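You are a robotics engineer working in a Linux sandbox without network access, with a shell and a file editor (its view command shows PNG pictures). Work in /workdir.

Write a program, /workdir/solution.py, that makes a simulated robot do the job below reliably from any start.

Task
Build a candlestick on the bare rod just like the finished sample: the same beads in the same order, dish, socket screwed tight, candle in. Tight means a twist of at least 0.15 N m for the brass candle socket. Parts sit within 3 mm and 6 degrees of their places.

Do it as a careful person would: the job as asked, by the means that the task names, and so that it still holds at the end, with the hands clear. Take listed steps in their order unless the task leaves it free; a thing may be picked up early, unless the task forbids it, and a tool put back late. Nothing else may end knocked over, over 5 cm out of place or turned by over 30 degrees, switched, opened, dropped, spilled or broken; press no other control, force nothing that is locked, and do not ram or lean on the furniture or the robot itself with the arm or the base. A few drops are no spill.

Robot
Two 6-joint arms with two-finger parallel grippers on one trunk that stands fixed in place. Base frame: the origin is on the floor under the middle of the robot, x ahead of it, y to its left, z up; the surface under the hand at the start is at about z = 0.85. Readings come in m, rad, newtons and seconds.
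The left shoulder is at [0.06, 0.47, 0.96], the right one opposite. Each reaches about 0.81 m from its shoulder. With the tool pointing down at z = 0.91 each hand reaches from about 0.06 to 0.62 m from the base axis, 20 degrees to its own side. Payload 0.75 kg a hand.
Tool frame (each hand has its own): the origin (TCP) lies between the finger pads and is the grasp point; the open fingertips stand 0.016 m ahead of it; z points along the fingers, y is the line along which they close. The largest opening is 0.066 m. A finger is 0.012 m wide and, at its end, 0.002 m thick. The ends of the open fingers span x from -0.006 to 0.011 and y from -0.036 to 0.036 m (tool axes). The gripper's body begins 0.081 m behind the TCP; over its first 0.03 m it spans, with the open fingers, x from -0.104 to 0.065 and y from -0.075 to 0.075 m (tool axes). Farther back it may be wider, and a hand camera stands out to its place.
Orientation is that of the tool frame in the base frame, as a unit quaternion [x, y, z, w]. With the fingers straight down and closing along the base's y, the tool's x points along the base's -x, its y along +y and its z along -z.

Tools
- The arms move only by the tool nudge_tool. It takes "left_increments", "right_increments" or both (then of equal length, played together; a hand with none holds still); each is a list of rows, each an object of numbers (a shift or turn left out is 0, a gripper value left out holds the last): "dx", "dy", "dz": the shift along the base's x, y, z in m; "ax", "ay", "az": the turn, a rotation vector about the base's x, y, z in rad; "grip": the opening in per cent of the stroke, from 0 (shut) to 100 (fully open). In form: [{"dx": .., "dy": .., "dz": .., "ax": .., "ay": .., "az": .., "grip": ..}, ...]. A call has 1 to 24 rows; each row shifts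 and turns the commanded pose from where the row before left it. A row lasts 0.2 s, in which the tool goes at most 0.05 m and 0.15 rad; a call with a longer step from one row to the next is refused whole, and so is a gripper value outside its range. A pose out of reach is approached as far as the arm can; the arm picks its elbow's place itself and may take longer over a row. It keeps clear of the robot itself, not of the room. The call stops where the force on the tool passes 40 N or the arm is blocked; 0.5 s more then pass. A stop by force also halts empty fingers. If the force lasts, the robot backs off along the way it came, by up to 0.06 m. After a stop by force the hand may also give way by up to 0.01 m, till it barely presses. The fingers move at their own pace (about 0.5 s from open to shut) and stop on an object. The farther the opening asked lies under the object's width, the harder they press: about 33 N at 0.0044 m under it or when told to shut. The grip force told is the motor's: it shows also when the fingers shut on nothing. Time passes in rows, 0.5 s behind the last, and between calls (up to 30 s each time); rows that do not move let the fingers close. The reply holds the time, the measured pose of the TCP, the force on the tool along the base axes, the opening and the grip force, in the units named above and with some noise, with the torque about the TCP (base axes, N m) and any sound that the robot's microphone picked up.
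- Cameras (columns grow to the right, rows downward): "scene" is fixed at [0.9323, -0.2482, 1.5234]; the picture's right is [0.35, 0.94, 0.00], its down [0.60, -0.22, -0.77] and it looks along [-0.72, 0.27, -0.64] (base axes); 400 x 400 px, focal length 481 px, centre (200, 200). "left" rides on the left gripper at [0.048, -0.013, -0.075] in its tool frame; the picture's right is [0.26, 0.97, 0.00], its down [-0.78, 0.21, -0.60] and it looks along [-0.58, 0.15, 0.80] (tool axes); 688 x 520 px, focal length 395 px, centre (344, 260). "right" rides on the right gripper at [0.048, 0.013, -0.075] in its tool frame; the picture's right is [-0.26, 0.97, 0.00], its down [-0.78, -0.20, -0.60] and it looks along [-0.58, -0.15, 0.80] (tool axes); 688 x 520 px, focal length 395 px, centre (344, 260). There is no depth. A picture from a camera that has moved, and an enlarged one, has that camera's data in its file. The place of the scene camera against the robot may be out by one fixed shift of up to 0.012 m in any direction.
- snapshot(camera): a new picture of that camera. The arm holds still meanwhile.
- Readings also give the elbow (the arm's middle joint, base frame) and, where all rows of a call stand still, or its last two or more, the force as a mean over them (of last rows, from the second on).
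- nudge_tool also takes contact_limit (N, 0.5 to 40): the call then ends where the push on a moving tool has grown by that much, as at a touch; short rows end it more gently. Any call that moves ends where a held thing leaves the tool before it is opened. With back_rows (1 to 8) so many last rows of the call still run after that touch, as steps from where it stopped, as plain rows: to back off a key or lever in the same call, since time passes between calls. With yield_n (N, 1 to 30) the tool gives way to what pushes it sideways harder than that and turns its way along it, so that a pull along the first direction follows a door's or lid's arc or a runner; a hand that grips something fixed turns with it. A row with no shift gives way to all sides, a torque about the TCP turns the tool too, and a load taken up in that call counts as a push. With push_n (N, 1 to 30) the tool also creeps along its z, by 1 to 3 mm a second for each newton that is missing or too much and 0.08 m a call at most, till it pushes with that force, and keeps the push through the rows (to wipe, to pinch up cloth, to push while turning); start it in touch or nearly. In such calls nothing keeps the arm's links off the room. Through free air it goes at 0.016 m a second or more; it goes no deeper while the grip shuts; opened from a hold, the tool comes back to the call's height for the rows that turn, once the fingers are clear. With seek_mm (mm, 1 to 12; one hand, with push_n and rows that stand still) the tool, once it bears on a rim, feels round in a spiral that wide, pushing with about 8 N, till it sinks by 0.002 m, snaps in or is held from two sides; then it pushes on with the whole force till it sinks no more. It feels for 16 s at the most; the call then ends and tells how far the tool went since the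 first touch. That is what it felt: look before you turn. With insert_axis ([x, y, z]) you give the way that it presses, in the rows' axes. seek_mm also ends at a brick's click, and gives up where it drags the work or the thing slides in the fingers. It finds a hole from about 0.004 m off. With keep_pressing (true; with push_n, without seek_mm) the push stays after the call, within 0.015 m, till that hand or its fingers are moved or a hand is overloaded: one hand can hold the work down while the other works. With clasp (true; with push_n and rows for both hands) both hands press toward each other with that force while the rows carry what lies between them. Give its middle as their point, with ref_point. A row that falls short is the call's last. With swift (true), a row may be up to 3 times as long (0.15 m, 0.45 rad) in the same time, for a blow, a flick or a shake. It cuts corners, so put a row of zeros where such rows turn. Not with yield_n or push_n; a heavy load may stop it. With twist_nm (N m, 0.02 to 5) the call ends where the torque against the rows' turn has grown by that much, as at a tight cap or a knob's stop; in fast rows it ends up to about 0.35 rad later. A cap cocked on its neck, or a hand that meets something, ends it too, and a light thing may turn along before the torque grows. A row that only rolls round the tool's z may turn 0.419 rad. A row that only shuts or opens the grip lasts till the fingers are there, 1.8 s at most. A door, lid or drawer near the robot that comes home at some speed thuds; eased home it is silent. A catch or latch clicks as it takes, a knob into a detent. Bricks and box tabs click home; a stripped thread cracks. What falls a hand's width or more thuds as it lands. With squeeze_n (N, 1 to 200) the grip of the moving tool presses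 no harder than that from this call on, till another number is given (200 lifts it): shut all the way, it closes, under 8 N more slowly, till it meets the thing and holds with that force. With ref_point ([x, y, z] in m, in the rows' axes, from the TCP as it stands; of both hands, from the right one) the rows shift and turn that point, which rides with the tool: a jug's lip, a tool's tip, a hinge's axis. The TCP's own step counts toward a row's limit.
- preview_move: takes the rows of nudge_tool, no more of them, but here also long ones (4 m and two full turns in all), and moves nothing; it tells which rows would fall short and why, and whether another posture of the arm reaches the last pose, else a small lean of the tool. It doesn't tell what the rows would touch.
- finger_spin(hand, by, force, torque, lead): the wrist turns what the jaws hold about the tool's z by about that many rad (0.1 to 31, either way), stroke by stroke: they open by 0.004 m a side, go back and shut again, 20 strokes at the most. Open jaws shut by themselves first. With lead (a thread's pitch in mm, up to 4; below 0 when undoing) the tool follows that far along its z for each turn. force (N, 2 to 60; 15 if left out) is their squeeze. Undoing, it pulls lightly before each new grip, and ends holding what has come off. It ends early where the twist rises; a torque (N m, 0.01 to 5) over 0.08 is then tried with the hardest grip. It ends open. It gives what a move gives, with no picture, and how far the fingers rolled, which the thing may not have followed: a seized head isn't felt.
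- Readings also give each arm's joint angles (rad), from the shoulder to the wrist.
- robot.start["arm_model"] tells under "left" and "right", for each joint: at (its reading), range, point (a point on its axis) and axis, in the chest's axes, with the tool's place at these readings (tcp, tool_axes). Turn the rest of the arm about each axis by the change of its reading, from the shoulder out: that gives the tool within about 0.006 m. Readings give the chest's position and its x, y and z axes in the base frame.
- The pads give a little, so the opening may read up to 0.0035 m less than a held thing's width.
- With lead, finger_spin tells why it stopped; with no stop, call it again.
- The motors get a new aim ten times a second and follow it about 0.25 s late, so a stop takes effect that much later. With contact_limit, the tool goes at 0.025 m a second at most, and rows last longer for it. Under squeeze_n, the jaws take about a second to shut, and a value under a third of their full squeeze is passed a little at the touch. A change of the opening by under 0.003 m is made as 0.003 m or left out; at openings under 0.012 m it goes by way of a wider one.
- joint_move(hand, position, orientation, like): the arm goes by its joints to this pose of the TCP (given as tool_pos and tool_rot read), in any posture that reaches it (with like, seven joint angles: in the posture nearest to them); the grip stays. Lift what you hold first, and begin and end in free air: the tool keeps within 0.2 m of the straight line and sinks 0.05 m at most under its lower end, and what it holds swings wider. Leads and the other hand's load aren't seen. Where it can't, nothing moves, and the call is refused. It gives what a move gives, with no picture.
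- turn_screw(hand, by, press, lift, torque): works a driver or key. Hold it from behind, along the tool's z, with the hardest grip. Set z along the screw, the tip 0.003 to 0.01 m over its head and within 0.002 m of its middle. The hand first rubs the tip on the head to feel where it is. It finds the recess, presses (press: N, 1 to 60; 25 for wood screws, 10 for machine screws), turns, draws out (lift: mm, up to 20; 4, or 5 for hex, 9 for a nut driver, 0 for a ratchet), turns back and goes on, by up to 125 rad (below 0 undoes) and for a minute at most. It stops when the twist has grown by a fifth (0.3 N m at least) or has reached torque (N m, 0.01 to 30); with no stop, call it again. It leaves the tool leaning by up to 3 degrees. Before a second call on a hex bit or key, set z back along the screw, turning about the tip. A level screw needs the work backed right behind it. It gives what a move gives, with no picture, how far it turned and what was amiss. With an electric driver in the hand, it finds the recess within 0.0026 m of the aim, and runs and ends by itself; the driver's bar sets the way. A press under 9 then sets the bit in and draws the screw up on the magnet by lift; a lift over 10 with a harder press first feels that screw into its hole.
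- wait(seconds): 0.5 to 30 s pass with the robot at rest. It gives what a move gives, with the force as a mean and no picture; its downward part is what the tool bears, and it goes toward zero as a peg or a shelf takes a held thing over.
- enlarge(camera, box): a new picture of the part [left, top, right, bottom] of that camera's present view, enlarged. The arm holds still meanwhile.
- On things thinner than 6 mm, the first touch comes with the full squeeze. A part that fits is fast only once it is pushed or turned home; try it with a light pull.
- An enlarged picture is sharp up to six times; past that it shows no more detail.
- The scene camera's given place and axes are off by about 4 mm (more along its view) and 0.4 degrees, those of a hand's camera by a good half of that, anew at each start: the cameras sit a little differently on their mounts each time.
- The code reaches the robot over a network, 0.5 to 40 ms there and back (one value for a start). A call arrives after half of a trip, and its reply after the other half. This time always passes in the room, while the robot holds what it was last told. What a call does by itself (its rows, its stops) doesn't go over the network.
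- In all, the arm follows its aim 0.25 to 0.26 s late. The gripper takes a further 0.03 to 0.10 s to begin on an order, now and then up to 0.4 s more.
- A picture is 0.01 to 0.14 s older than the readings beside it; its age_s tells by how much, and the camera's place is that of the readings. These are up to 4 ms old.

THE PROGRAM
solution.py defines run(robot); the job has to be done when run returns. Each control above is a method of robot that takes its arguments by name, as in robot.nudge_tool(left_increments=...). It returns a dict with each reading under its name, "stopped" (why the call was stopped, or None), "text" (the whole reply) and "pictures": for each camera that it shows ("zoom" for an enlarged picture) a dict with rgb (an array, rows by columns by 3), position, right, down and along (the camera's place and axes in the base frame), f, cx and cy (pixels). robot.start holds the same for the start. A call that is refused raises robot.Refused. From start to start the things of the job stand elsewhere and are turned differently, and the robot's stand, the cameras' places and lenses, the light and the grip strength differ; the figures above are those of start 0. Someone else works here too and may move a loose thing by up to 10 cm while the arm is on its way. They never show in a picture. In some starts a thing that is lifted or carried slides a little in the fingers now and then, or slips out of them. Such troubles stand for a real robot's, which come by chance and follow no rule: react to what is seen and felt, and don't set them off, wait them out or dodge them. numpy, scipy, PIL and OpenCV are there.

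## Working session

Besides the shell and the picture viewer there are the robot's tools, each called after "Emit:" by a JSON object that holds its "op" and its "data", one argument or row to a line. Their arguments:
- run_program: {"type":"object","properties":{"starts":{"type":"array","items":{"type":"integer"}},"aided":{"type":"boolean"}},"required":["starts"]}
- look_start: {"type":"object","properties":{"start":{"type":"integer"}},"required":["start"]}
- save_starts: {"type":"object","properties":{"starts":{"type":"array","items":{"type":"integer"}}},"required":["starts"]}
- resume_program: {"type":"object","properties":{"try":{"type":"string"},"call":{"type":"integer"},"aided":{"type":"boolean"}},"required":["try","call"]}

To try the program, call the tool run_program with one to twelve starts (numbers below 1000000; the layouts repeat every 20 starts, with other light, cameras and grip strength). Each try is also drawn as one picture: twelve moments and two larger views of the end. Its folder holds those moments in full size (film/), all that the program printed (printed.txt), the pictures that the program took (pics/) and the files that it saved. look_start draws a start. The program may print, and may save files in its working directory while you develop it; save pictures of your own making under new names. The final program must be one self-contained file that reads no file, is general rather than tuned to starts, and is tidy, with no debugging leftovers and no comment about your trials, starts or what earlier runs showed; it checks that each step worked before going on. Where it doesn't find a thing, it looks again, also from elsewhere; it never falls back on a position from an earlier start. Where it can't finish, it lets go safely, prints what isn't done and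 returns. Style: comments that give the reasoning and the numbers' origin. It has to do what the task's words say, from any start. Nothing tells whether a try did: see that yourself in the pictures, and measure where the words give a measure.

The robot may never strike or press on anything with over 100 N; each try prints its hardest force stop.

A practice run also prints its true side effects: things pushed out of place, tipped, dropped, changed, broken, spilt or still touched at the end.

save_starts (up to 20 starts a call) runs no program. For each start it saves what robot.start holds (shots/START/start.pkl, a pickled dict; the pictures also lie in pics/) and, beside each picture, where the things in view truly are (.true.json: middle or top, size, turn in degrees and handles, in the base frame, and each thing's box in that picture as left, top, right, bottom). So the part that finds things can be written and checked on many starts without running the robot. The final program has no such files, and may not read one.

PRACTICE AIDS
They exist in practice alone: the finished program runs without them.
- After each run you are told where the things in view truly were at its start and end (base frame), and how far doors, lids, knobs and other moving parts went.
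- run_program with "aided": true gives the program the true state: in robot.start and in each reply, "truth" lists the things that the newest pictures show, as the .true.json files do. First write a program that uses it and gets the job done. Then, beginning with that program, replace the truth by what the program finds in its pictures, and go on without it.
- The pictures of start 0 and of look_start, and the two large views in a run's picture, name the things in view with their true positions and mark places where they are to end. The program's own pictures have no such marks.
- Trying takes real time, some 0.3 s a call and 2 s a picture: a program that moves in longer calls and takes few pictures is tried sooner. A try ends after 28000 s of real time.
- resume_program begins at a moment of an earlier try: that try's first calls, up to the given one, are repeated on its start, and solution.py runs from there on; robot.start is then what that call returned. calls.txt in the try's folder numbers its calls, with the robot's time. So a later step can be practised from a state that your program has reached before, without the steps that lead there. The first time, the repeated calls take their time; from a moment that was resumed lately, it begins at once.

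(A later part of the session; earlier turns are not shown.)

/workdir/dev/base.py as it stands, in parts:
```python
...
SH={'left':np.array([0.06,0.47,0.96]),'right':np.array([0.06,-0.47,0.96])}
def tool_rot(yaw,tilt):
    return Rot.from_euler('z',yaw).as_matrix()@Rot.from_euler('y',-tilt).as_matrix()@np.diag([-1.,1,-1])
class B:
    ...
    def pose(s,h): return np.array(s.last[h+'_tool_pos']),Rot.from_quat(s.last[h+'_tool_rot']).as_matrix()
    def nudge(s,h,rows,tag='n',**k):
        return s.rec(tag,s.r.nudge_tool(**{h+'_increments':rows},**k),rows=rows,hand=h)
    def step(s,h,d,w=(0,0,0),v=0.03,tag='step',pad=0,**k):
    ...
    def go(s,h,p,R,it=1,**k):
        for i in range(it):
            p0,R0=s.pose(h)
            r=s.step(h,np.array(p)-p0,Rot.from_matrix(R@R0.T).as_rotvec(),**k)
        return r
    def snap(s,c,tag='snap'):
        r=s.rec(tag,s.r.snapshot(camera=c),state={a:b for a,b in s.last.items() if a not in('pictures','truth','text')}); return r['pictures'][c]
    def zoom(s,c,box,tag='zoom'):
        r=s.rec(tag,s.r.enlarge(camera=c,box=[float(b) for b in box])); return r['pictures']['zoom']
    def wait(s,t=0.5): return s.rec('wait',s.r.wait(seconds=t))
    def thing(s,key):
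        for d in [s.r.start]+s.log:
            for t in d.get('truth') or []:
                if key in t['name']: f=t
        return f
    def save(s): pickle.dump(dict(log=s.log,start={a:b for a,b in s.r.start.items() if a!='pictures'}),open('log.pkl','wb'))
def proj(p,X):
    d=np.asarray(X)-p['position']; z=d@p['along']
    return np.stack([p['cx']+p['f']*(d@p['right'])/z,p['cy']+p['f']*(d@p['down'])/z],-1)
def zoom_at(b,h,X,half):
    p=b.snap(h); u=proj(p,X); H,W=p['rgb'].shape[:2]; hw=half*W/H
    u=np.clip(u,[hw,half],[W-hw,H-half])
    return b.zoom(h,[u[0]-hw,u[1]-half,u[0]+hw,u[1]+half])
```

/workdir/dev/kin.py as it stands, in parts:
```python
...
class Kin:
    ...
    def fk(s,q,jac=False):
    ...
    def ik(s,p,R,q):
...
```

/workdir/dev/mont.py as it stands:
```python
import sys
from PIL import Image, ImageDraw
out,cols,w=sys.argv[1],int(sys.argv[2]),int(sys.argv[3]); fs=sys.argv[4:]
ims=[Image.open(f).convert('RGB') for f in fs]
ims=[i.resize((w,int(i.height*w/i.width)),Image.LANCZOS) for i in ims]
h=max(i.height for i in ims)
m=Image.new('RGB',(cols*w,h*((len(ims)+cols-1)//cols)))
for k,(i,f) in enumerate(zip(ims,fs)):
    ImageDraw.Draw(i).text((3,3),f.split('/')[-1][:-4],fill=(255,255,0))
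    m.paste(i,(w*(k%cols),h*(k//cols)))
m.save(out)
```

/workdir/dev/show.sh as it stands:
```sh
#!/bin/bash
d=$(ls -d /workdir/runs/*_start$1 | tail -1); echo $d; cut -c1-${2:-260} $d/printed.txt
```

Emit:
{"op": "run_program", "data": {
  "starts": [0],
  "aided": true
}}

```text
start 0: the program ran to its end; ended at 167 s after 244 calls; force stops 0; side effects: none; picture: runs/005_start0/film.png
truly, at the start (base frame, m): candlestick foot middle [0.35, 0.022, 0.939], turned -86.0 degrees; teal cone bead middle [0.351, -0.186, 0.86], turned -40.0 degrees; yellow ball bead middle [0.26, 0.008, 0.863], turned 159.0 degrees; purple ring bead middle [0.457, -0.054, 0.857], turned -79.0 degrees; pink drum bead middle [0.312, 0.238, 0.861], turned -4.0 degrees; black disc bead middle [0.275, -0.088, 0.856], turned -93.0 degrees; orange spindle bead middle [0.323, 0.142, 0.86], turned -43.0 degrees; green ball bead middle [0.275, -0.231, 0.863], turned -159.0 degrees; grey drip dish middle [0.441, 0.135, 0.855], turned -88.0 degrees; cream candle middle [0.27, -0.177, 0.89], turned 46.0 degrees; brass candle socket middle [0.375, -0.306, 0.865], turned 119.0 degrees; finished sample candlestick middle [0.405, 0.256, 0.98], turned -83.0 degrees; blue ball bead middle [0.356, -0.08, 0.863], turned -90.0 degrees; clean paper cup middle [0.54, 0.285, 0.892], turned -95.0 degrees; candle block middle [0.438, -0.17, 0.862], turned -90.0 degrees; clean paper cup middle [0.55, 0.19, 0.892], turned -40.0 degrees
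truly, at the end (base frame, m): candlestick foot middle [0.35, 0.022, 0.939], turned -86.0 degrees; teal cone bead middle [0.351, -0.186, 0.86], turned -40.0 degrees; yellow ball bead middle [0.26, 0.008, 0.863], turned 159.0 degrees; purple ring bead middle [0.457, -0.054, 0.857], turned -79.0 degrees; pink drum bead middle [0.312, 0.238, 0.861], turned -4.0 degrees; black disc bead middle [0.275, -0.088, 0.856], turned -93.0 degrees; orange spindle bead middle [0.323, 0.142, 0.86], turned -43.0 degrees; green ball bead middle [0.275, -0.231, 0.863], turned -159.0 degrees; grey drip dish middle [0.441, 0.135, 0.855], turned -88.0 degrees; cream candle middle [0.27, -0.177, 0.89], turned 46.0 degrees; brass candle socket middle [0.375, -0.306, 0.865], turned 119.0 degrees; blue ball bead middle [0.356, -0.08, 0.863], turned -90.0 degrees; red ring bead middle [0.452, 0.03, 0.857], turned -90.0 degrees; finished sample candlestick middle [0.405, 0.256, 0.98], turned -83.0 degrees; clean paper cup middle [0.54, 0.095, 0.892], turned -125.0 degrees; clean paper cup middle [0.55, 0.0, 0.892], turned -80.0 degrees
```

```bash
cd /workdir; cat > dev/a2.py <<'E'
import sys; sys.path.insert(0,'dev')
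from kin import *
import glob
np.set_printoptions(precision=1,suppress=True,linewidth=250)
L=pickle.load(open(sorted(glob.glob('runs/*_start0'))[-1]+'/log.pkl','rb')); st=L['start']; h='right'; K=Kin(st,h)
D={}
for d in L['log']:
    if d['tag'][0]!='j': continue
    _,j,qc=d['tag']
    q=np.array(d[h+'_joint angles'])[J]
    pm=np.array(d[h+'_tool_pos']);Rm=Rot.from_quat(d[h+'_tool_rot']).as_matrix()
    qm=K.ik(pm,Rm,q); Jm=K.fk(qm,True)[2]
    tau=Jm.T@np.r_[d[h+'_ft_force'],d[h+'_wrist_torque']]
    D.setdefault(j,[]).append((qc,qm,q,tau,pm,Jm))
for j,v in D.items():
    qc,qm,q,tau,pm,Jm=map(np.array,zip(*v))
    print('joint',j,qm[0].round(2).tolist())
    print(' cmd',(qc[:,j]-qc[0,j])*1e3)
    print(' act',(qm[:,j]-qc[0,j])*1e3)
    if j<3 or j==4: print(' pos',(pm-pm[0])@Jm[0,:3,j]/(Jm[0,:3,j]@Jm[0,:3,j])*1e3)
    print(' tau',' '.join('%.2f'%x for x in tau[:,j]))
    print(' kp',np.polyfit(qc[:,j]-qm[:,j],tau[:,j],1).tolist(),'others',np.ptp(qm,axis=0)*1e3)
E
python3 dev/a2.py
```

```text
joint 0 [1.04, 0.35, 1.15, -0.0, 1.03, 0.0]
 cmd [  0.   2.   4.   6.   8.  10.   8.   6.   4.   2.   0.  -2.  -4.  -6.  -8. -10. -12. -14. -12. -10.  -8.  -6.  -4.  -2.   0.   2.   4.   6.   8.  10.   8.   6.   4.   2.   0.  -2.]
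 act [ -0.    1.3   3.9   6.2   8.3  10.5  10.6   9.7   7.9   5.1   3.3   2.9  -0.1  -1.6  -4.3  -7.3  -9.9 -12.3 -12.9 -12.9  -7.4  -4.9  -2.7  -1.7  -1.7  -0.1   2.6   5.6   8.4  10.5   9.3  10.5   8.6   7.1   4.5   3. ]
 pos [  0.    1.1   3.7   5.8   7.7   8.9   9.    8.9   7.4   5.2   3.9   3.2   0.   -1.2  -3.9  -8.   -9.5 -11.4 -11.5 -11.5  -7.2  -5.1  -3.3  -0.3  -0.3   1.2   3.7   6.    8.2   9.7   9.7   9.7   8.1   6.8   3.9   2.7]
 tau 0.10 -0.09 -0.35 -0.24 -0.26 -0.01 -0.07 0.23 0.06 0.42 -0.32 0.06 0.17 0.15 0.55 -0.54 -0.35 0.23 0.05 -0.43 -0.52 0.01 -0.48 -0.07 0.17 -0.14 0.30 -0.10 -0.57 -0.42 0.38 0.25 0.55 -0.06 0.69 -0.01
 kp [-57.744771956767224, -0.11381292804149586] others [23.4  6.6 10.   9.9  5.9 11.9]
joint 1 [1.04, 0.35, 1.15, -0.01, 1.03, 0.0]
 cmd [  0.   7.  14.  21.  28.  35.  28.  21.  14.   7.   0.  -7. -14. -21. -28. -35. -42. -49. -42. -35. -28. -21. -14.  -7.   0.   7.  14.  21.  28.  35.  28.  21.  14.   7.   0.  -7.]
 act [-1.3  1.9 10.8 18.4 22.9 33.3 32.4 33.4 32.9 32.4 31.7 30.6 29.  24.  13.6  8.3  4.3 -4.8 -9.4 -7.8 -8.9 -7.9 -8.2 -4.5 -3.4  2.1 12.  16.9 25.6 34.8 36.6 37.1 37.5 35.7 36.5 35.3]
 pos [ 0.   2.6 11.9 21.1 24.6 33.7 34.3 34.4 34.1 33.7 33.4 32.9 29.4 26.4 13.8  7.9  3.1 -5.  -9.1 -9.7 -9.4 -8.3 -7.6 -3.6 -2.1  3.1 14.7 17.5 27.1 36.4 37.6 37.4 36.6 36.1 35.6 35.5]
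 tau -0.27 -2.00 -0.62 0.04 -0.82 -0.64 0.77 0.20 0.81 -0.39 0.57 1.48 0.87 1.45 0.97 1.09 2.28 1.44 0.28 0.28 0.06 -0.63 -0.26 0.68 -0.36 -1.48 0.14 -0.97 0.16 1.07 0.44 -0.80 0.77 0.86 0.31 1.46
 kp [-35.905736032639695, -0.35554614771928356] others [ 4.2 46.9  8.7  6.1 15.2  6.2]
joint 2 [1.04, 0.38, 1.15, -0.0, 1.03, -0.0]
 cmd [  0.   6.  12.  18.  24.  30.  24.  18.  12.   6.   0.  -6. -12. -18. -24. -30. -36. -42. -36. -30. -24. -18. -12.  -6.   0.   6.  12.  18.  24.  30.  24.  18.  12.   6.   0.  -6.]
 act [-13.7  -2.6   2.2   2.8  15.4  22.1  21.2  20.4  11.9   7.5  -5.2  -7.4 -16.1 -17.2 -28.1 -35.4 -46.2 -49.9 -47.9 -46.9 -38.8 -27.2 -25.2 -18.5 -11.5  -8.3  -4.   12.   13.7  17.5  15.7  13.3  10.7   2.4  -1.7  -9. ]
 pos [  0.    9.2  10.8  15.9  24.8  30.4  31.1  28.3  21.6  15.7   6.9   0.2  -6.8 -10.5 -18.9 -24.2 -34.8 -40.3 -41.7 -40.9 -34.5 -24.3 -20.6 -13.9  -7.6  -3.5   0.1  12.5  13.9  19.6  19.9  15.6  12.    4.1   0.6  -9.6]
 tau -1.46 -2.47 -2.55 -0.37 -2.56 -2.46 1.39 0.70 1.25 1.35 0.62 0.25 1.68 -0.00 1.54 -0.01 1.44 -0.34 -0.56 -1.08 -1.10 -0.89 -2.33 -1.80 -2.38 -2.01 -0.54 -2.34 -1.28 -0.92 -0.33 1.68 0.19 1.09 1.47 1.82
 kp [-170.05246052450718, 0.9146477074538852] others [ 1.7 13.1 72.   6.9 15.7  5.4]
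joint 3 [1.04, 0.37, 1.15, -0.01, 1.04, 0.0]
 cmd [  0.   3.   6.   9.  12.  15.  12.   9.   6.   3.   0.  -3.  -6.  -9. -12. -15. -18. -21. -18. -15. -12.  -9.  -6.  -3.   0.   3.   6.   9.  12.  15.  12.   9.   6.   3.   0.  -3.]
 act [ -6.2   0.3   0.3   8.8   6.8  11.9  14.2  13.7   3.2   3.1   3.3  -3.8  -7.3  -7.3  -7.3 -13.1 -15.4 -15.4 -15.4 -15.4 -15.2 -14.3 -14.5 -10.4 -10.5   3.9   3.8   3.8   6.2   9.3   9.1  10.7  10.8   7.6   1.8   2.9]
 tau 0.00 0.10 0.05 0.04 -0.02 0.01 -0.07 0.10 -0.01 -0.06 0.08 -0.04 -0.09 0.02 -0.06 0.04 0.11 -0.19 0.12 0.08 -0.04 -0.11 -0.11 -0.04 0.09 -0.07 -0.02 0.00 -0.05 0.03 -0.07 0.11 0.13 0.14 0.11 -0.02
 kp [-4.118510122929982, 0.01216333530799104] others [ 1.9  6.1  9.1 29.6 14.5  4.5]
joint 4 [1.04, 0.37, 1.14, 0.0, 1.04, -0.0]
 cmd [  0.   4.   8.  12.  16.  20.  16.  12.   8.   4.   0.  -4.  -8. -12. -16. -20. -24. -28. -24. -20. -16. -12.  -8.  -4.   0.   4.   8.  12.  16.  20.  16.  12.   8.   4.   0.  -4.]
 act [  7.2   6.6  11.6  10.6  19.6  22.1  22.   24.3  12.4  12.8   2.3   2.5   2.6 -10.3 -10.3  -9.3 -22.1 -22.  -22.5 -15.7 -14.8  -9.6 -10.   -6.8   8.1   8.5  12.1  11.6  15.4  27.7  24.8  11.9  11.9  12.4   2.8   3.8]
 pos [  0.    0.6   3.4   4.6  18.8  19.5  19.7  19.3   9.6   9.3  -1.8  -2.2  -1.9 -14.5 -14.5 -14.2 -24.7 -24.9 -24.4 -18.1 -17.5 -14.5 -14.3 -11.1   3.7   3.4   6.8   7.4   8.3  24.6  22.6  11.2  11.2  10.7   1.7   0.5]
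 tau -0.03 -0.62 -0.47 -1.07 0.08 -0.88 0.43 0.02 -0.68 0.31 -0.92 0.06 0.44 -1.13 -0.18 0.49 -1.14 -0.20 -0.87 0.66 -0.77 -0.11 -0.83 -0.37 0.82 0.07 0.00 -0.71 -1.13 -0.10 0.57 -0.98 0.07 0.32 -0.07 -0.20
 kp [-113.0723754677268, -0.7383723132289872] others [ 2.   5.1  7.4  8.9 50.2  4.7]
joint 5 [1.04, 0.36, 1.15, -0.0, 1.03, -0.0]
 cmd [  0.   3.   6.   9.  12.  15.  12.   9.   6.   3.   0.  -3.  -6.  -9. -12. -15. -18. -21. -18. -15. -12.  -9.  -6.  -3.  -0.   3.   6.   9.  12.  15.  12.   9.   6.   3.   0.  -3.]
 act [ -2.6   3.5   4.9   4.9  13.   14.3  14.4  14.4  12.1   6.5   7.3   5.   -5.   -5.2  -5.2 -10.1  -9.9 -15.6 -19.9 -12.8 -12.7 -12.7  -0.6  -0.6  -0.5   3.8   3.7  11.   11.   11.   11.   11.   11.   10.3   3.8   3.8]
 tau 0.05 0.02 -0.04 -0.01 -0.00 -0.00 0.03 -0.04 0.05 -0.02 -0.01 -0.02 -0.00 -0.05 0.02 0.00 0.02 -0.01 0.00 0.01 -0.01 0.01 0.01 0.02 -0.01 -0.03 -0.01 -0.01 0.01 -0.01 0.00 0.05 -0.00 0.01 -0.02 0.01
 kp [-0.47478790952288236, -0.000861626581742592] others [ 1.4  3.1  5.7  6.3  8.9 34.4]
```

```bash
cd /workdir; cat > dev/a3.py <<'E'
import sys; sys.path.insert(0,'dev')
from base import *
import glob,json
np.set_printoptions(precision=1,suppress=True,linewidth=250)
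def load(f):
    p={k:(np.array(v) if isinstance(v,list) else v) for k,v in json.load(open(f[:-4]+'.json')).items()}
    p['rgb']=cv2.imread(f)[...,::-1].copy(); return p
if __name__=='__main__':
  for run in ('005','004'):
    P=[load(f) for f in sorted(glob.glob(f'runs/{run}_start0/pics/*right.png'))[1:]]
    X=np.array([[0.405,0.256,1.035],[0.54,0.095,0.93]])
    g0=cv2.cvtColor(P[0]['rgb'],cv2.COLOR_RGB2GRAY).astype(np.float32)
    u0=proj(P[0],X); 
    feat=[(300,60),(135,140),(430,90)]
    import itertools
    for p in P:
        g=cv2.cvtColor(p['rgb'],cv2.COLOR_RGB2GRAY)
        pts=np.float32([[200,170],[440,110],[70,110]]).reshape(-1,1,2)
        if run=='005': pts+=np.float32([0,-8])
        q,stt,_=cv2.calcOpticalFlowPyrLK(g0.astype(np.uint8),g,pts,None,winSize=(41,41),maxLevel=3)
        # depth of the features from the table plane
        out=[]
        for a,c,z in zip(pts[:,0],q[:,0],(0.92,0.88,0.92)):
            r=P[0]['along']+(a[0]-344)/P[0]['f']*P[0]['right']+(a[1]-260)/P[0]['f']*P[0]['down']
            Xw=P[0]['position']+r*(z-P[0]['position'][2])/r[2]
            out.append((c-a,(c-proj(p,Xw))/p['f']*1e3))
        print(run,'moved px',out[0][0],'resid mrad',*[o[1] for o in out])
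E
python3 dev/a3.py
```

```text
005 moved px [0. 0.] resid mrad [ 0. -0.] [ 0.  -0.1] [0. 0.]
005 moved px [3.8 0.4] resid mrad [ 1.8 -0. ] [ 1.  -0.4] [ 0.5 -1. ]
005 moved px [ 8.8 -0.6] resid mrad [ 0.1 -1.1] [ 2.3 -2.9] [-0.1 -3.7]
005 moved px [16.4 -2.6] resid mrad [ 2.1 -2.1] [ 2.3 -3.1] [-2.1 -6.2]
005 moved px [12.3 -1. ] resid mrad [-1.3 -1. ] [ 2.3 -3.1] [-0.7 -4.9]
005 moved px [7.  0.8] resid mrad [2.8 0.5] [ 3.1 -1.8] [ 2.1 -1.4]
005 moved px [2.8 1.7] resid mrad [ 0.9 -0.1] [ 1.7 -1.2] [ 1.7 -1. ]
005 moved px [-2.6  1.7] resid mrad [ 1.8 -0.5] [ 0.5 -0. ] [1.5 0. ]
005 moved px [-1.2 59.4] resid mrad [-14.9 102.3] [ 3.7 -0.9] [9.4 3.9]
005 moved px [10.5 16.4] resid mrad [6.4 0.8] [ 2.2 -1.6] [4.6 1.7]
005 moved px [14.3 15.6] resid mrad [16.2  0.6] [ 3.6 -2.3] [4.9 0.2]
005 moved px [13.1 12.4] resid mrad [ 4.1 -1.2] [ 3.4 -1.6] [ 3.5 -0.5]
005 moved px [12.5 11.6] resid mrad [ 2.1 -2. ] [ 2.5 -1.2] [ 2.1 -1. ]
005 moved px [11.9 12.9] resid mrad [ 5.1 -0.9] [ 3.  -1.7] [ 3.6 -0. ]
005 moved px [ 3.6 13. ] resid mrad [1.1 0.2] [ 1.9 -0.2] [5.6 2.6]
005 moved px [ 2.4 14.9] resid mrad [2.3 0.5] [ 3.4 -1.3] [8.5 3.6]
005 moved px [8.6 9.9] resid mrad [ 0.7 -0.1] [ 2.5 -0.5] [5.8 1.8]
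005 moved px [8.6 8.6] resid mrad [ 4.1 -0.8] [ 2.8 -1.6] [5.2 0.7]
005 moved px [7.4 7. ] resid mrad [ 3.5 -1.5] [ 1.4 -0.5] [2.3 0.3]
005 moved px [6.8 6.2] resid mrad [ 6.1 -0.5] [ 2.5 -1.6] [4.2 1.3]
005 moved px [7.3 7.2] resid mrad [ 4.1 -0.3] [ 1.6 -1.1] [2.3 0.3]
005 moved px [7.9 9. ] resid mrad [ 2.6 -0.9] [ 2.4 -1.4] [3.5 0. ]
005 moved px [8.1 8.1] resid mrad [ 2.8 -0.6] [ 2.8 -2.1] [ 3.3 -0.3]
005 moved px [ 8.4 10. ] resid mrad [1.3 0.1] [ 3.2 -1.1] [5.9 1.7]
004 moved px [0. 0.] resid mrad [-0.1  0.1] [-0.1  0.1] [-0.1  0.1]
004 moved px [ 5.7 -3.7] resid mrad [-0.4 -1. ] [-0.3  0.4] [-4.  -1.5]
004 moved px [-1.7 11.3] resid mrad [3.7 2.5] [1.4 0.5] [7.  2.5]
004 moved px [2.1 8.3] resid mrad [0.5 2.7] [-0.2  1.6] [0.9 1.9]
004 moved px [-5.7 -9.4] resid mrad [-2.6 -0.4] [-2.   1.5] [-1.7  1.9]
004 moved px [ 9.5 16.1] resid mrad [5.1 1.9] [ 1.9 -0.2] [4.2 0.3]
004 moved px [4.2 7.4] resid mrad [3.2 1.6] [1.1 0.4] [2.5 1.1]
004 moved px [ 1.7 -1.9] resid mrad [-0.9 -0.8] [0.5 0.1] [-3.3 -2.3]
004 moved px [2.4 3.6] resid mrad [3.3 0.8] [0.2 0.3] [2.1 0.8]
004 moved px [3.2 6.1] resid mrad [-0.2  0.8] [-0.3 -0. ] [-1.1 -0.2]
```

```bash
cd /workdir; cat > dev/e3.py <<'E'
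def run(robot):
    b=B(robot)
    try:
        b.step('left',[-0.12,0.08,0.0])
        h='left'
        sm=np.array(b.thing('sample')['centre'])
        az=np.arctan2(*(sm-SH[h])[1::-1]); u=np.array([np.cos(az),np.sin(az),0])
        R=tool_rot(az,np.radians(53))
        for z in (1.07,1.03,0.985,0.945,0.91):
            b.go(h,np.r_[sm[:2],z]-0.10*u,R,it=2)
            zoom_at(b,h,np.r_[sm[:2],b.snap(h)['position'][2]],85)
        b.go(h,np.r_[sm[:2],1.1]-0.14*u,R)
        b.go(h,[0.22,0.36,1.08],tool_rot(-0.5,0.1))
        h='right'
        for key,dz,t in (('socket',0.03,0),('cream',0.06,20),('teal',0.03,30),('purple',0.03,30),('black',0.03,30),('foot',0.13,20)):
            c=np.array(b.thing(key)['centre']); az=np.arctan2(*(c-SH[h])[1::-1]); R=tool_rot(az,np.radians(t))
            b.go(h,np.r_[b.pose(h)[0][:2],1.07],b.pose(h)[1])
            b.go(h,np.r_[c[:2],1.07],R)
            b.go(h,c+[0,0,dz+0.015],R,it=2)
            zoom_at(b,h,c+[0,0,0.08*(key=='foot')],100)
    finally: b.save()
E
cat dev/base.py dev/kin.py dev/e3.py > solution.py
```

```text
(no output)
```

Emit:
{"op": "run_program", "data": {
  "starts": [0],
  "aided": true
}}

```text
start 0: the program ran to its end; ended at 49 s after 64 calls; force stops 0; side effects: none; picture: runs/006_start0/film.png
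truly, at the start (base frame, m): candlestick foot middle [0.35, 0.022, 0.939], turned -86.0 degrees; teal cone bead middle [0.351, -0.186, 0.86], turned -40.0 degrees; yellow ball bead middle [0.26, 0.008, 0.863], turned 159.0 degrees; purple ring bead middle [0.457, -0.054, 0.857], turned -79.0 degrees; pink drum bead middle [0.312, 0.238, 0.861], turned -4.0 degrees; black disc bead middle [0.275, -0.088, 0.856], turned -93.0 degrees; orange spindle bead middle [0.323, 0.142, 0.86], turned -43.0 degrees; green ball bead middle [0.275, -0.231, 0.863], turned -159.0 degrees; grey drip dish middle [0.441, 0.135, 0.855], turned -88.0 degrees; cream candle middle [0.27, -0.177, 0.89], turned 46.0 degrees; brass candle socket middle [0.375, -0.306, 0.865], turned 119.0 degrees; finished sample candlestick middle [0.405, 0.256, 0.98], turned -83.0 degrees; blue ball bead middle [0.356, -0.08, 0.863], turned -90.0 degrees; clean paper cup middle [0.54, 0.285, 0.892], turned -95.0 degrees; candle block middle [0.438, -0.17, 0.862], turned -90.0 degrees; clean paper cup middle [0.55, 0.19, 0.892], turned -40.0 degrees
truly, at the end (base frame, m): candlestick foot middle [0.35, 0.022, 0.939], turned -86.0 degrees; teal cone bead middle [0.351, -0.186, 0.86], turned -40.0 degrees; yellow ball bead middle [0.26, 0.008, 0.863], turned 159.0 degrees; purple ring bead middle [0.457, -0.054, 0.857], turned -79.0 degrees; pink drum bead middle [0.312, 0.238, 0.861], turned -4.0 degrees; black disc bead middle [0.275, -0.088, 0.856], turned -93.0 degrees; orange spindle bead middle [0.323, 0.142, 0.86], turned -43.0 degrees; green ball bead middle [0.275, -0.231, 0.863], turned -159.0 degrees; grey drip dish middle [0.441, 0.135, 0.855], turned -88.0 degrees; cream candle middle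 [0.27, -0.177, 0.89], turned 46.0 degrees; brass candle socket middle [0.375, -0.306, 0.865], turned 119.0 degrees; blue ball bead middle [0.356, -0.08, 0.863], turned -90.0 degrees; red ring bead middle [0.452, 0.03, 0.857], turned -90.0 degrees; finished sample candlestick middle [0.405, 0.256, 0.98], turned -83.0 degrees; clean paper cup middle [0.55, 0.0, 0.892], turned -80.0 degrees; clean paper cup middle [0.54, 0.095, 0.892], turned -125.0 degrees
truly, parts that move: scale tare button slides from 0 (shut) to 2 (open) mm: -0 at the start, -0 to -0 on the way, -0 at the end
```

```bash
cd /workdir; ls runs/006_start0/pics/*png | xargs -n1 basename | tr '\n' ' '; python3 dev/mont.py dev/m.png 3 640 runs/006_start0/pics/*zoom.png
```

```text
000_left.png 000_right.png 000_scene.png 004_left.png 005_left.png 006_zoom.png 010_left.png 011_left.png 012_zoom.png 015_left.png 016_left.png 017_zoom.png 020_left.png 021_left.png 022_zoom.png 026_left.png 027_left.png 028_zoom.png 036_right.png 037_zoom.png 043_right.png 044_zoom.png 050_right.png 051_zoom.png 057_right.png 058_zoom.png 064_right.png 065_zoom.png 071_right.png 072_zoom.png 
```

View /workdir/dev/m.png

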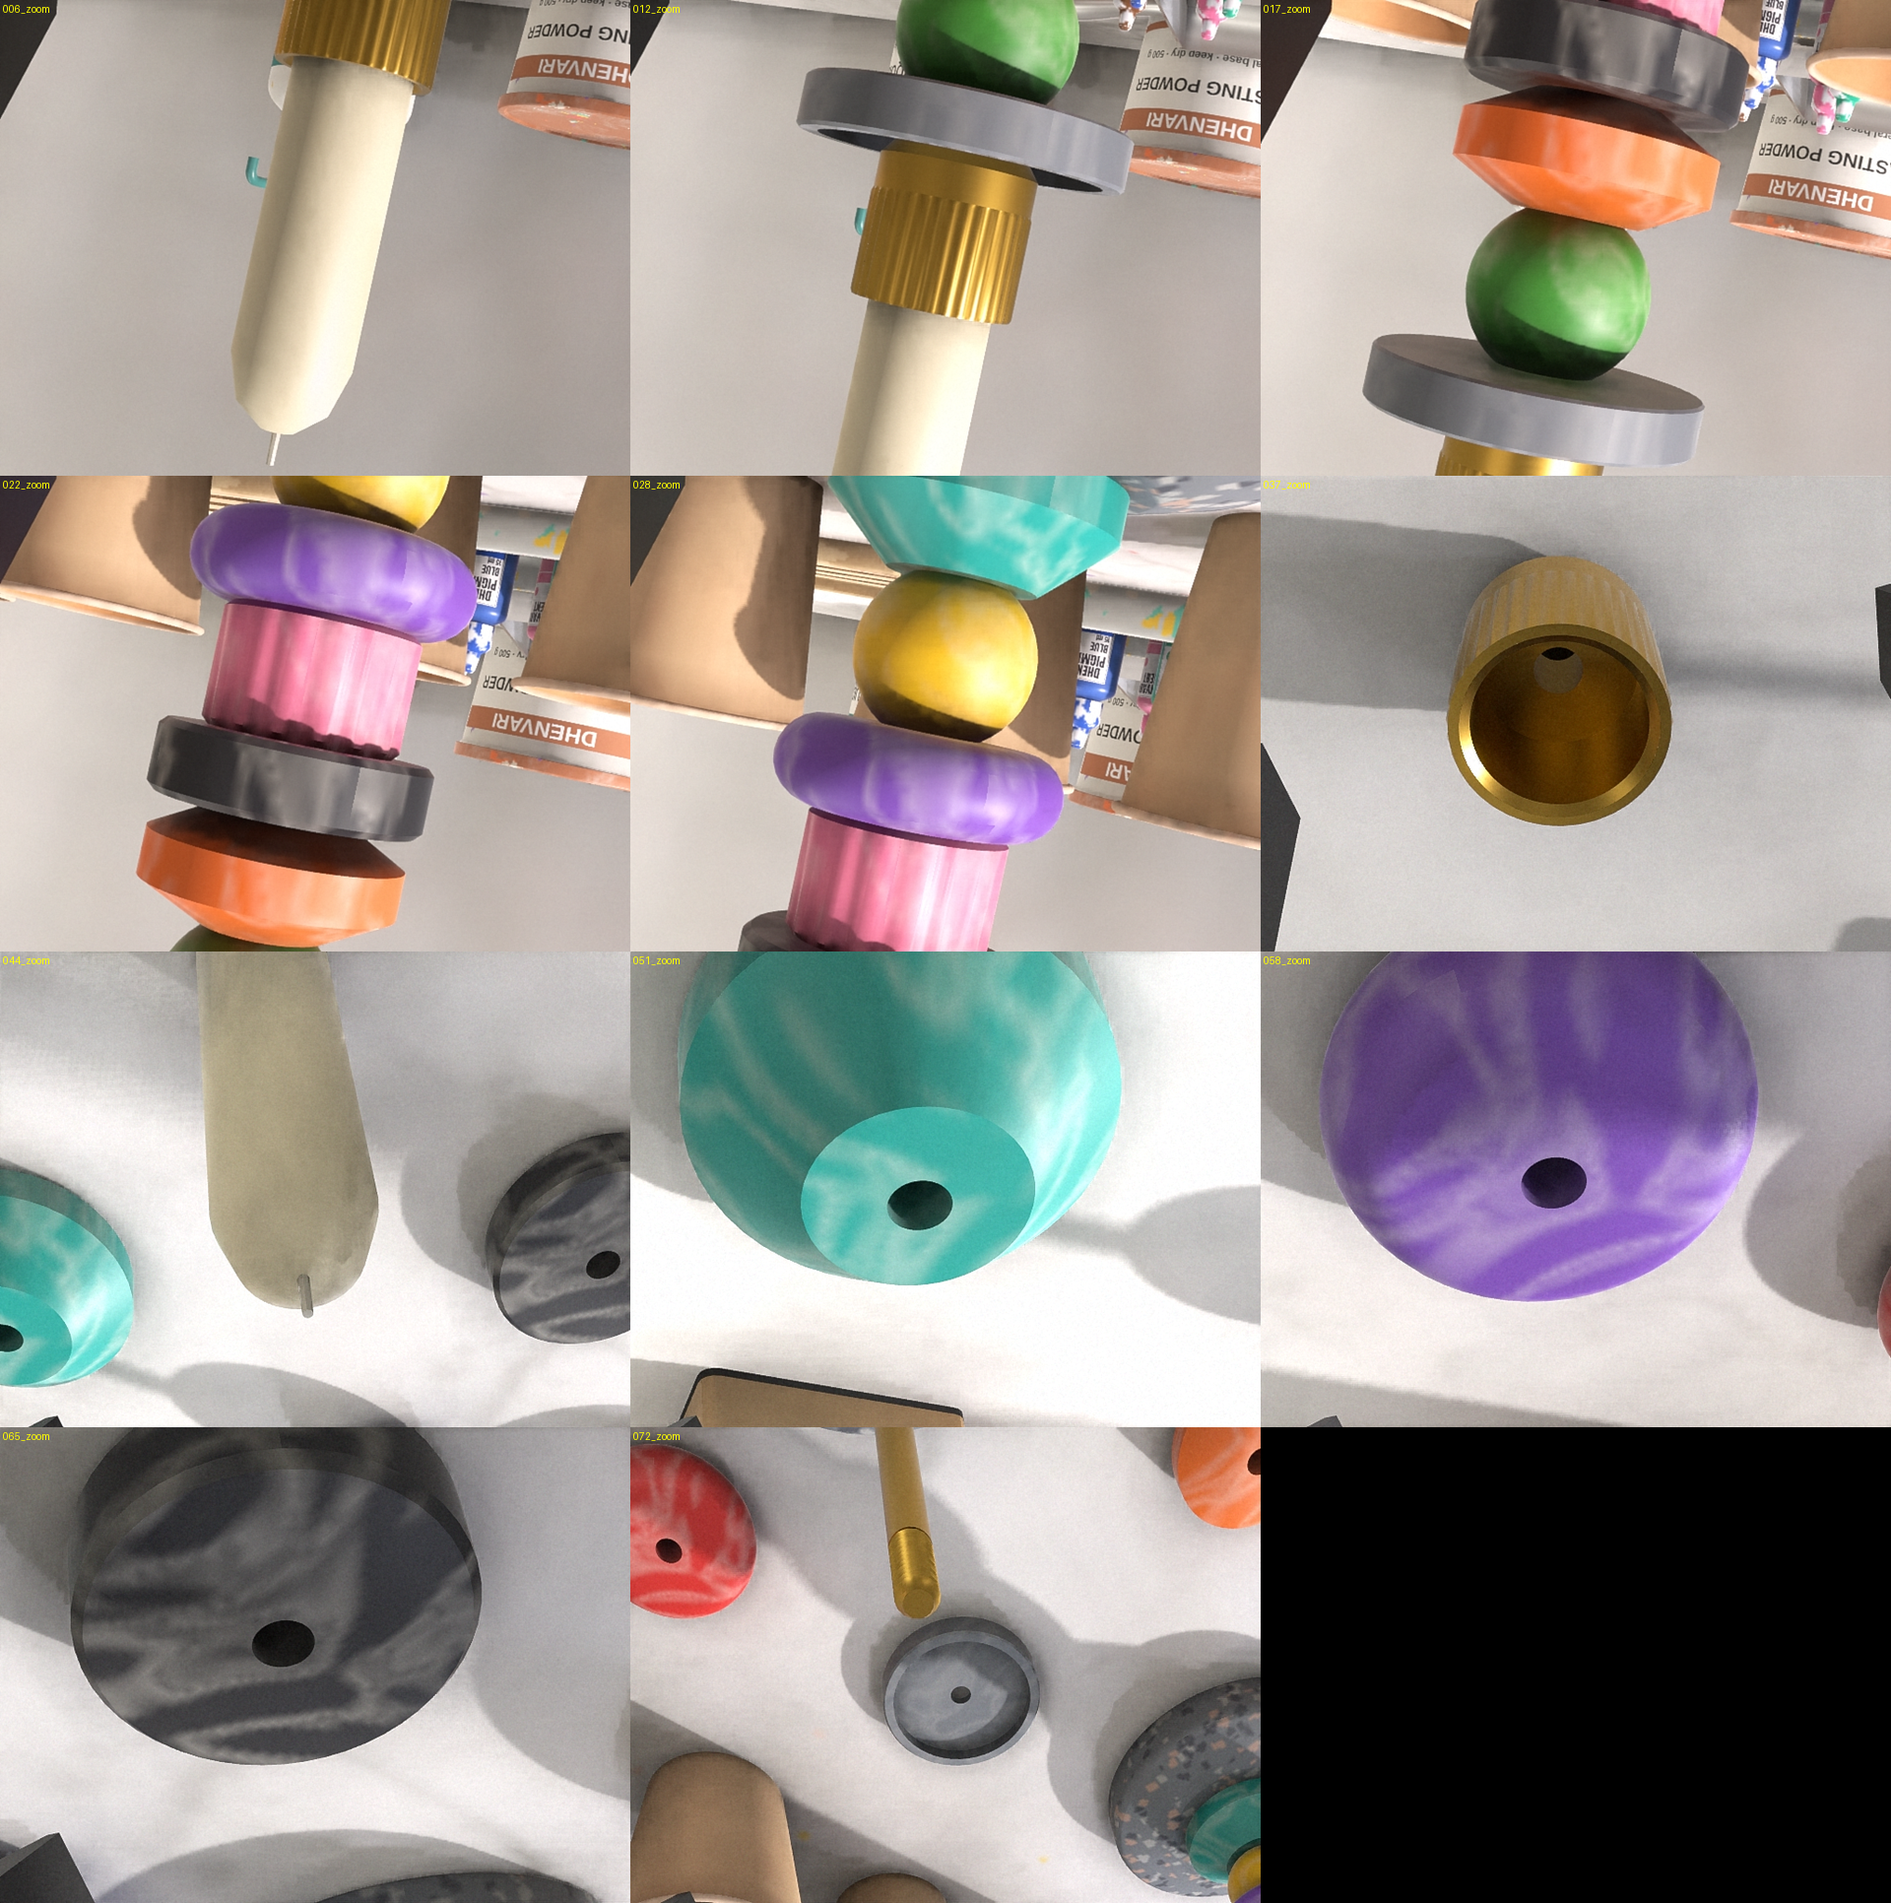

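```bash
cd /workdir; cat > dev/col.py <<'E'
import sys; sys.path.insert(0,'dev')
from base import *
import json
np.set_printoptions(precision=2,suppress=True,linewidth=250)
S={}
for s in range(20):
    d=pickle.load(open(f'shots/{s}/start.pkl','rb'))
    for c in ('scene','left','right'):
        im=d['pictures'][c]['rgb'].astype(np.float32)
        g=im.min(2); mx=im.max(2); ok=((mx-g)<0.2*mx)&(mx<253)
        thr=np.percentile(g[ok],80); w=np.median(im[ok&(g>=thr)],axis=0)
        S.setdefault(('white',c=='scene'),[]).append([w[0]/w[1]*100,w[2]/w[1]*100,w[1]])
        for t in json.load(open(f'shots/{s}/pics/000_{c}.true.json'))['things']:
            if 'box' not in t or not t['box']: continue
            l,tp,r,b=t['box']
            if l<=0 or tp<=0 or r>=im.shape[1] or b>=im.shape[0]: continue
            if 'foot' in t['name']:
                if c!='scene': continue
                tp=b-(r-l)*0.8
            a,bb=(r-l)*.25,(b-tp)*.25
            px=im[int(tp+bb):int(b-bb)+1,int(l+a):int(r-a)+1].reshape(-1,1,3)/w
            hsv=cv2.cvtColor(np.median(px,axis=0)[None].astype(np.float32),cv2.COLOR_RGB2HSV)[0,0]
            if c!='scene' and hsv[2]<0.25 and 'black' not in t['name']: continue
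            h=hsv[0]-360*(hsv[0]>300)
            S.setdefault((t['name'],c=='scene'),[]).append([h,hsv[1]*100,hsv[2]*100])
for k in sorted(S):
    v=np.array(S[k]); q=np.percentile(v,[5,50,95],axis=0).round().astype(int)
    print('%-30s'%k[0],'scene' if k[1] else 'hand ',len(v),'H',q[:,0],'S',q[:,1],'V',q[:,2])
E
python3 dev/col.py
python3 - <<'E'
from PIL import Image
m=Image.new('RGB',(1720,780))
for i,s in enumerate([1,3,6,7,9,11,13,14,16,17,18,19,2,5,8]):
    m.paste(Image.open(f'/workdir/shots/{s}/pics/000_{"right" if i%2 else "left"}.png').resize((344,260)),(344*(i%5),260*(i//5)))
m.save('/workdir/dev/m.png')
E
```

```text
black disc bead                hand  15 H [ -2  50 147] S [1 2 2] V [37 42 52]
black disc bead                scene 20 H [-12  86 249] S [1 1 4] V [37 41 47]
blue ball bead                 hand  19 H [222 223 224] S [57 61 63] V [71 83 88]
blue ball bead                 scene 18 H [223 225 227] S [46 47 49] V [63 69 83]
brass candle socket            hand  11 H [32 38 41] S [48 82 91] V [32 41 71]
brass candle socket            scene 20 H [33 39 42] S [64 78 93] V [30 42 65]
candle block                   hand  18 H [32 33 34] S [41 42 46] V [62 68 78]
candle block                   scene 18 H [32 34 35] S [40 42 43] V [63 70 83]
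candlestick foot               scene 20 H [211 217 223] S [5 6 7] V [55 58 63]
clean paper cup                hand  23 H [25 30 39] S [ 6 37 58] V [40 57 63]
clean paper cup                scene 13 H [25 27 30] S [39 63 69] V [21 34 54]
cream candle                   hand  11 H [44 47 50] S [13 15 17] V [ 61  91 106]
cream candle                   scene 20 H [43 46 50] S [14 18 20] V [71 78 99]
finished sample candlestick    hand  7 H [13 25 32] S [20 28 31] V [44 52 66]
finished sample candlestick    scene 20 H [-9 10 26] S [13 21 26] V [39 46 53]
green ball bead                hand  15 H [111 112 113] S [35 43 50] V [49 67 83]
green ball bead                scene 20 H [110 111 113] S [38 44 48] V [54 65 84]
grey drip dish                 hand  20 H [204 214 216] S [ 7  8 10] V [43 57 75]
grey drip dish                 scene 20 H [200 215 230] S [ 4  8 10] V [43 54 63]
orange spindle bead            hand  17 H [17 20 22] S [62 67 72] V [ 93 105 113]
orange spindle bead            scene 20 H [16 17 19] S [58 61 67] V [77 95 99]
pink drum bead                 hand  14 H [-23 -21 -19] S [37 40 42] V [105 108 109]
pink drum bead                 scene 20 H [-23 -21 -18] S [35 39 43] V [ 73 102 105]
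purple ring bead               hand  19 H [239 263 266] S [38 42 47] V [57 66 84]
purple ring bead               scene 20 H [262 264 265] S [37 39 41] V [61 72 86]
red ring bead                  hand  22 H [1 2 3] S [53 59 64] V [60 76 91]
red ring bead                  scene 18 H [1 2 6] S [49 53 56] V [70 86 94]
scale tare button              hand  1 H [186 186 186] S [5 5 5] V [34 34 34]
scale tare button              scene 1 H [-26 -26 -26] S [2 2 2] V [32 32 32]
steel plate                    hand  4 H [31 34 40] S [5 6 7] V [59 59 60]
teal cone bead                 hand  15 H [167 174 175] S [42 51 57] V [46 70 80]
teal cone bead                 scene 20 H [172 173 174] S [43 47 57] V [58 68 76]
white                          hand  40 H [100 103 106] S [ 97  99 103] V [188 212 231]
white                          scene 20 H [100 103 108] S [ 96  98 101] V [191 212 225]
yellow ball bead               hand  15 H [43 45 48] S [62 68 71] V [ 75  95 111]
yellow ball bead               scene 20 H [40 42 44] S [60 65 73] V [67 75 82]
```

View /workdir/dev/m.png

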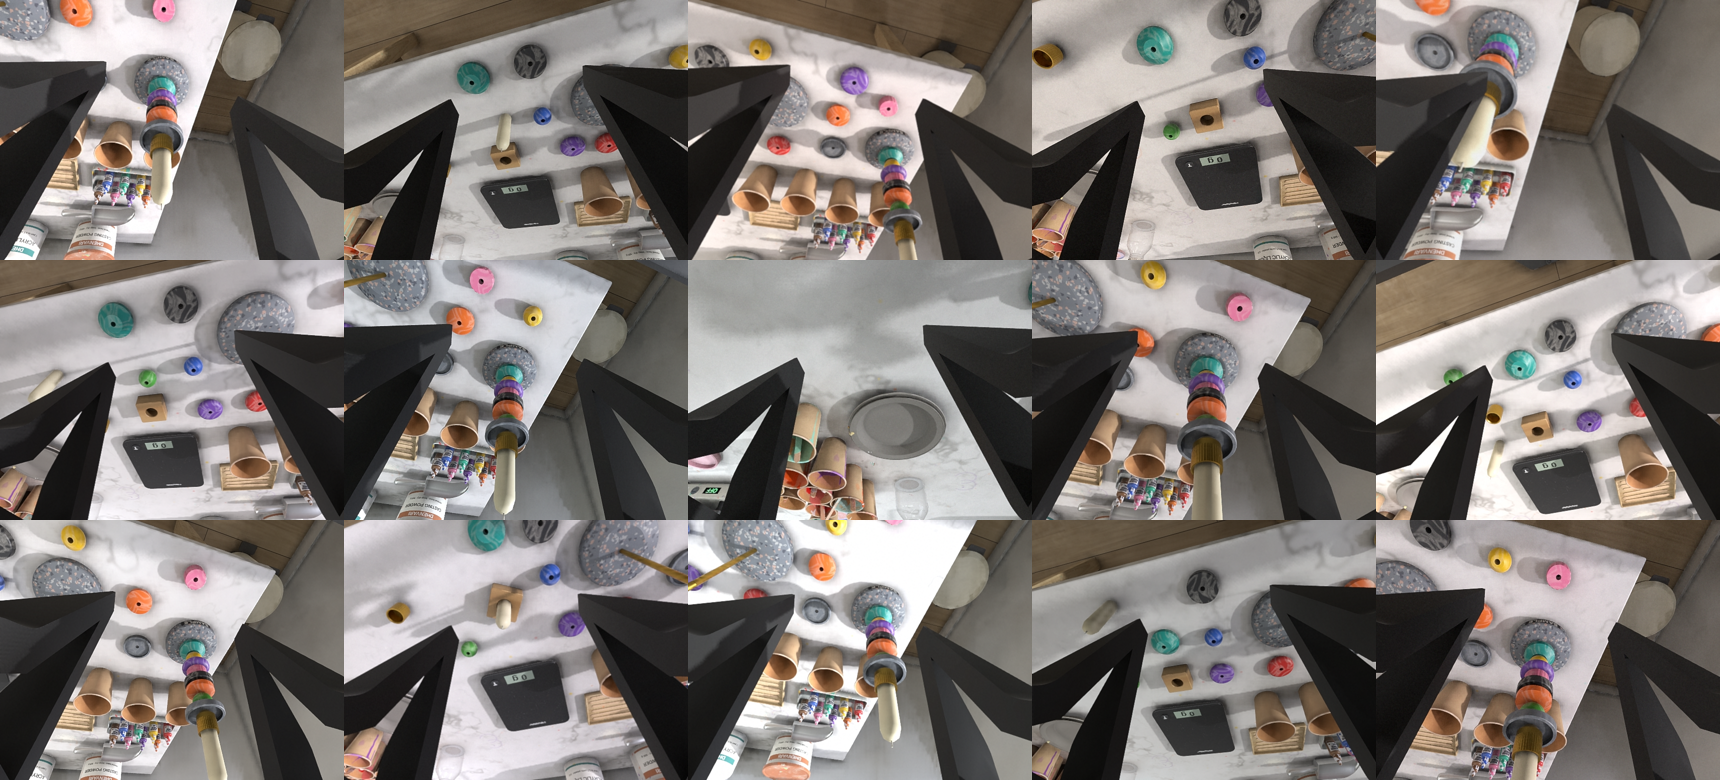

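```bash
cd /workdir; cat > dev/e4.py <<'E'
def run(robot):
    b=B(robot)
    try:
        b.step('left',[-0.12,0.08,0.0])
        h='right'; sc=robot.start['pictures']['scene']
        b.go(h,[0.40,-0.33,1.05],tool_rot(0.3,0),it=2)
        for g in (100,75,50,25,0,100):
            b.nudge(h,[dict(grip=g)]); b.wait(); print(g,b.last[h+'_gripper_width']); b.snap(h)
        p=np.array([0.30,-0.15,1.03])
        az=np.arctan2(*(sc['position']-p)[1::-1])
        for yaw in (az,az+np.pi/2,az+np.pi):
            b.go(h,p,tool_rot(yaw,0),it=1) if yaw==az else b.step(h,[0,0,0],[0,0,np.pi/2])
            b.wait()
            u=proj(sc,p+[0,0,0.1]); b.zoom('scene',[u[0]-90,max(0,u[1]-90),u[0]+90,max(0,u[1]-90)+180])
    finally: b.save()
E
cat dev/base.py dev/kin.py dev/e4.py > solution.py
```

```text
(no output)
```

Emit:
{"op": "run_program", "data": {
  "starts": [5]
}}

```text
start 5: the program ran to its end; ended at 28 s after 30 calls; force stops 0; side effects: none; picture: runs/007_start5/film.png
truly, at the start (base frame, m): candlestick foot middle [0.399, -0.013, 0.939], turned -88.0 degrees; teal cone bead middle [0.403, -0.217, 0.86], turned -94.0 degrees; yellow ball bead middle [0.308, 0.111, 0.863], turned 101.0 degrees; purple ring bead middle [0.497, -0.132, 0.857], turned 38.0 degrees; pink drum bead middle [0.322, 0.177, 0.861], turned 158.0 degrees; black disc bead middle [0.321, -0.129, 0.856], turned 95.0 degrees; orange spindle bead middle [0.379, 0.088, 0.86], turned -77.0 degrees; green ball bead middle [0.481, -0.317, 0.863], turned -12.0 degrees; grey drip dish middle [0.475, 0.101, 0.855], turned -102.0 degrees; cream candle middle [0.319, -0.279, 0.89], turned 117.0 degrees; brass candle socket middle [0.382, -0.295, 0.865], turned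 -65.0 degrees; finished sample candlestick middle [0.422, 0.211, 0.98], turned -81.0 degrees; blue ball bead middle [0.406, -0.13, 0.863], turned -90.0 degrees; candle block middle [0.488, -0.22, 0.862], turned -90.0 degrees; red ring bead middle [0.502, -0.02, 0.857], turned -90.0 degrees; clean paper cup middle [0.59, 0.235, 0.892], turned -95.0 degrees
truly, at the end (base frame, m): candlestick foot middle [0.399, -0.013, 0.939], turned -88.0 degrees; teal cone bead middle [0.403, -0.217, 0.86], turned -94.0 degrees; yellow ball bead middle [0.308, 0.111, 0.863], turned 101.0 degrees; purple ring bead middle [0.497, -0.132, 0.857], turned 38.0 degrees; pink drum bead middle [0.322, 0.177, 0.861], turned 158.0 degrees; black disc bead middle [0.321, -0.129, 0.856], turned 95.0 degrees; orange spindle bead middle [0.379, 0.088, 0.86], turned -77.0 degrees; green ball bead middle [0.481, -0.317, 0.863], turned -12.0 degrees; grey drip dish middle [0.475, 0.101, 0.855], turned -102.0 degrees; cream candle middle [0.319, -0.279, 0.89], turned 117.0 degrees; brass candle socket middle [0.382, -0.295, 0.865], turned -65.0 degrees; blue ball bead middle [0.406, -0.13, 0.863], turned -90.0 degrees; candle block middle [0.488, -0.22, 0.862], turned -90.0 degrees; finished sample candlestick middle [0.422, 0.211, 0.98], turned -81.0 degrees; red ring bead middle [0.502, -0.02, 0.857], turned -90.0 degrees; clean paper cup middle [0.6, -0.05, 0.892], turned -80.0 degrees
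truly, parts that move: scale tare button slides from 0 (shut) to 2 (open) mm: -0 at the start, -0 to -0 on the way, -0 at the end
100 0.066
75 0.05
50 0.033
25 0.017
0 0.0
100 0.066
```

```bash
cd /workdir; dev/show.sh 5; R=runs/007_start5/pics; python3 dev/mont.py dev/m.png 3 688 $(ls $R/*right.png | sed -n '2p;4p;6p') $R/*zoom.png
```

```text
/workdir/runs/007_start5
100 0.066
75 0.05
50 0.033
25 0.017
0 0.0
100 0.066
```

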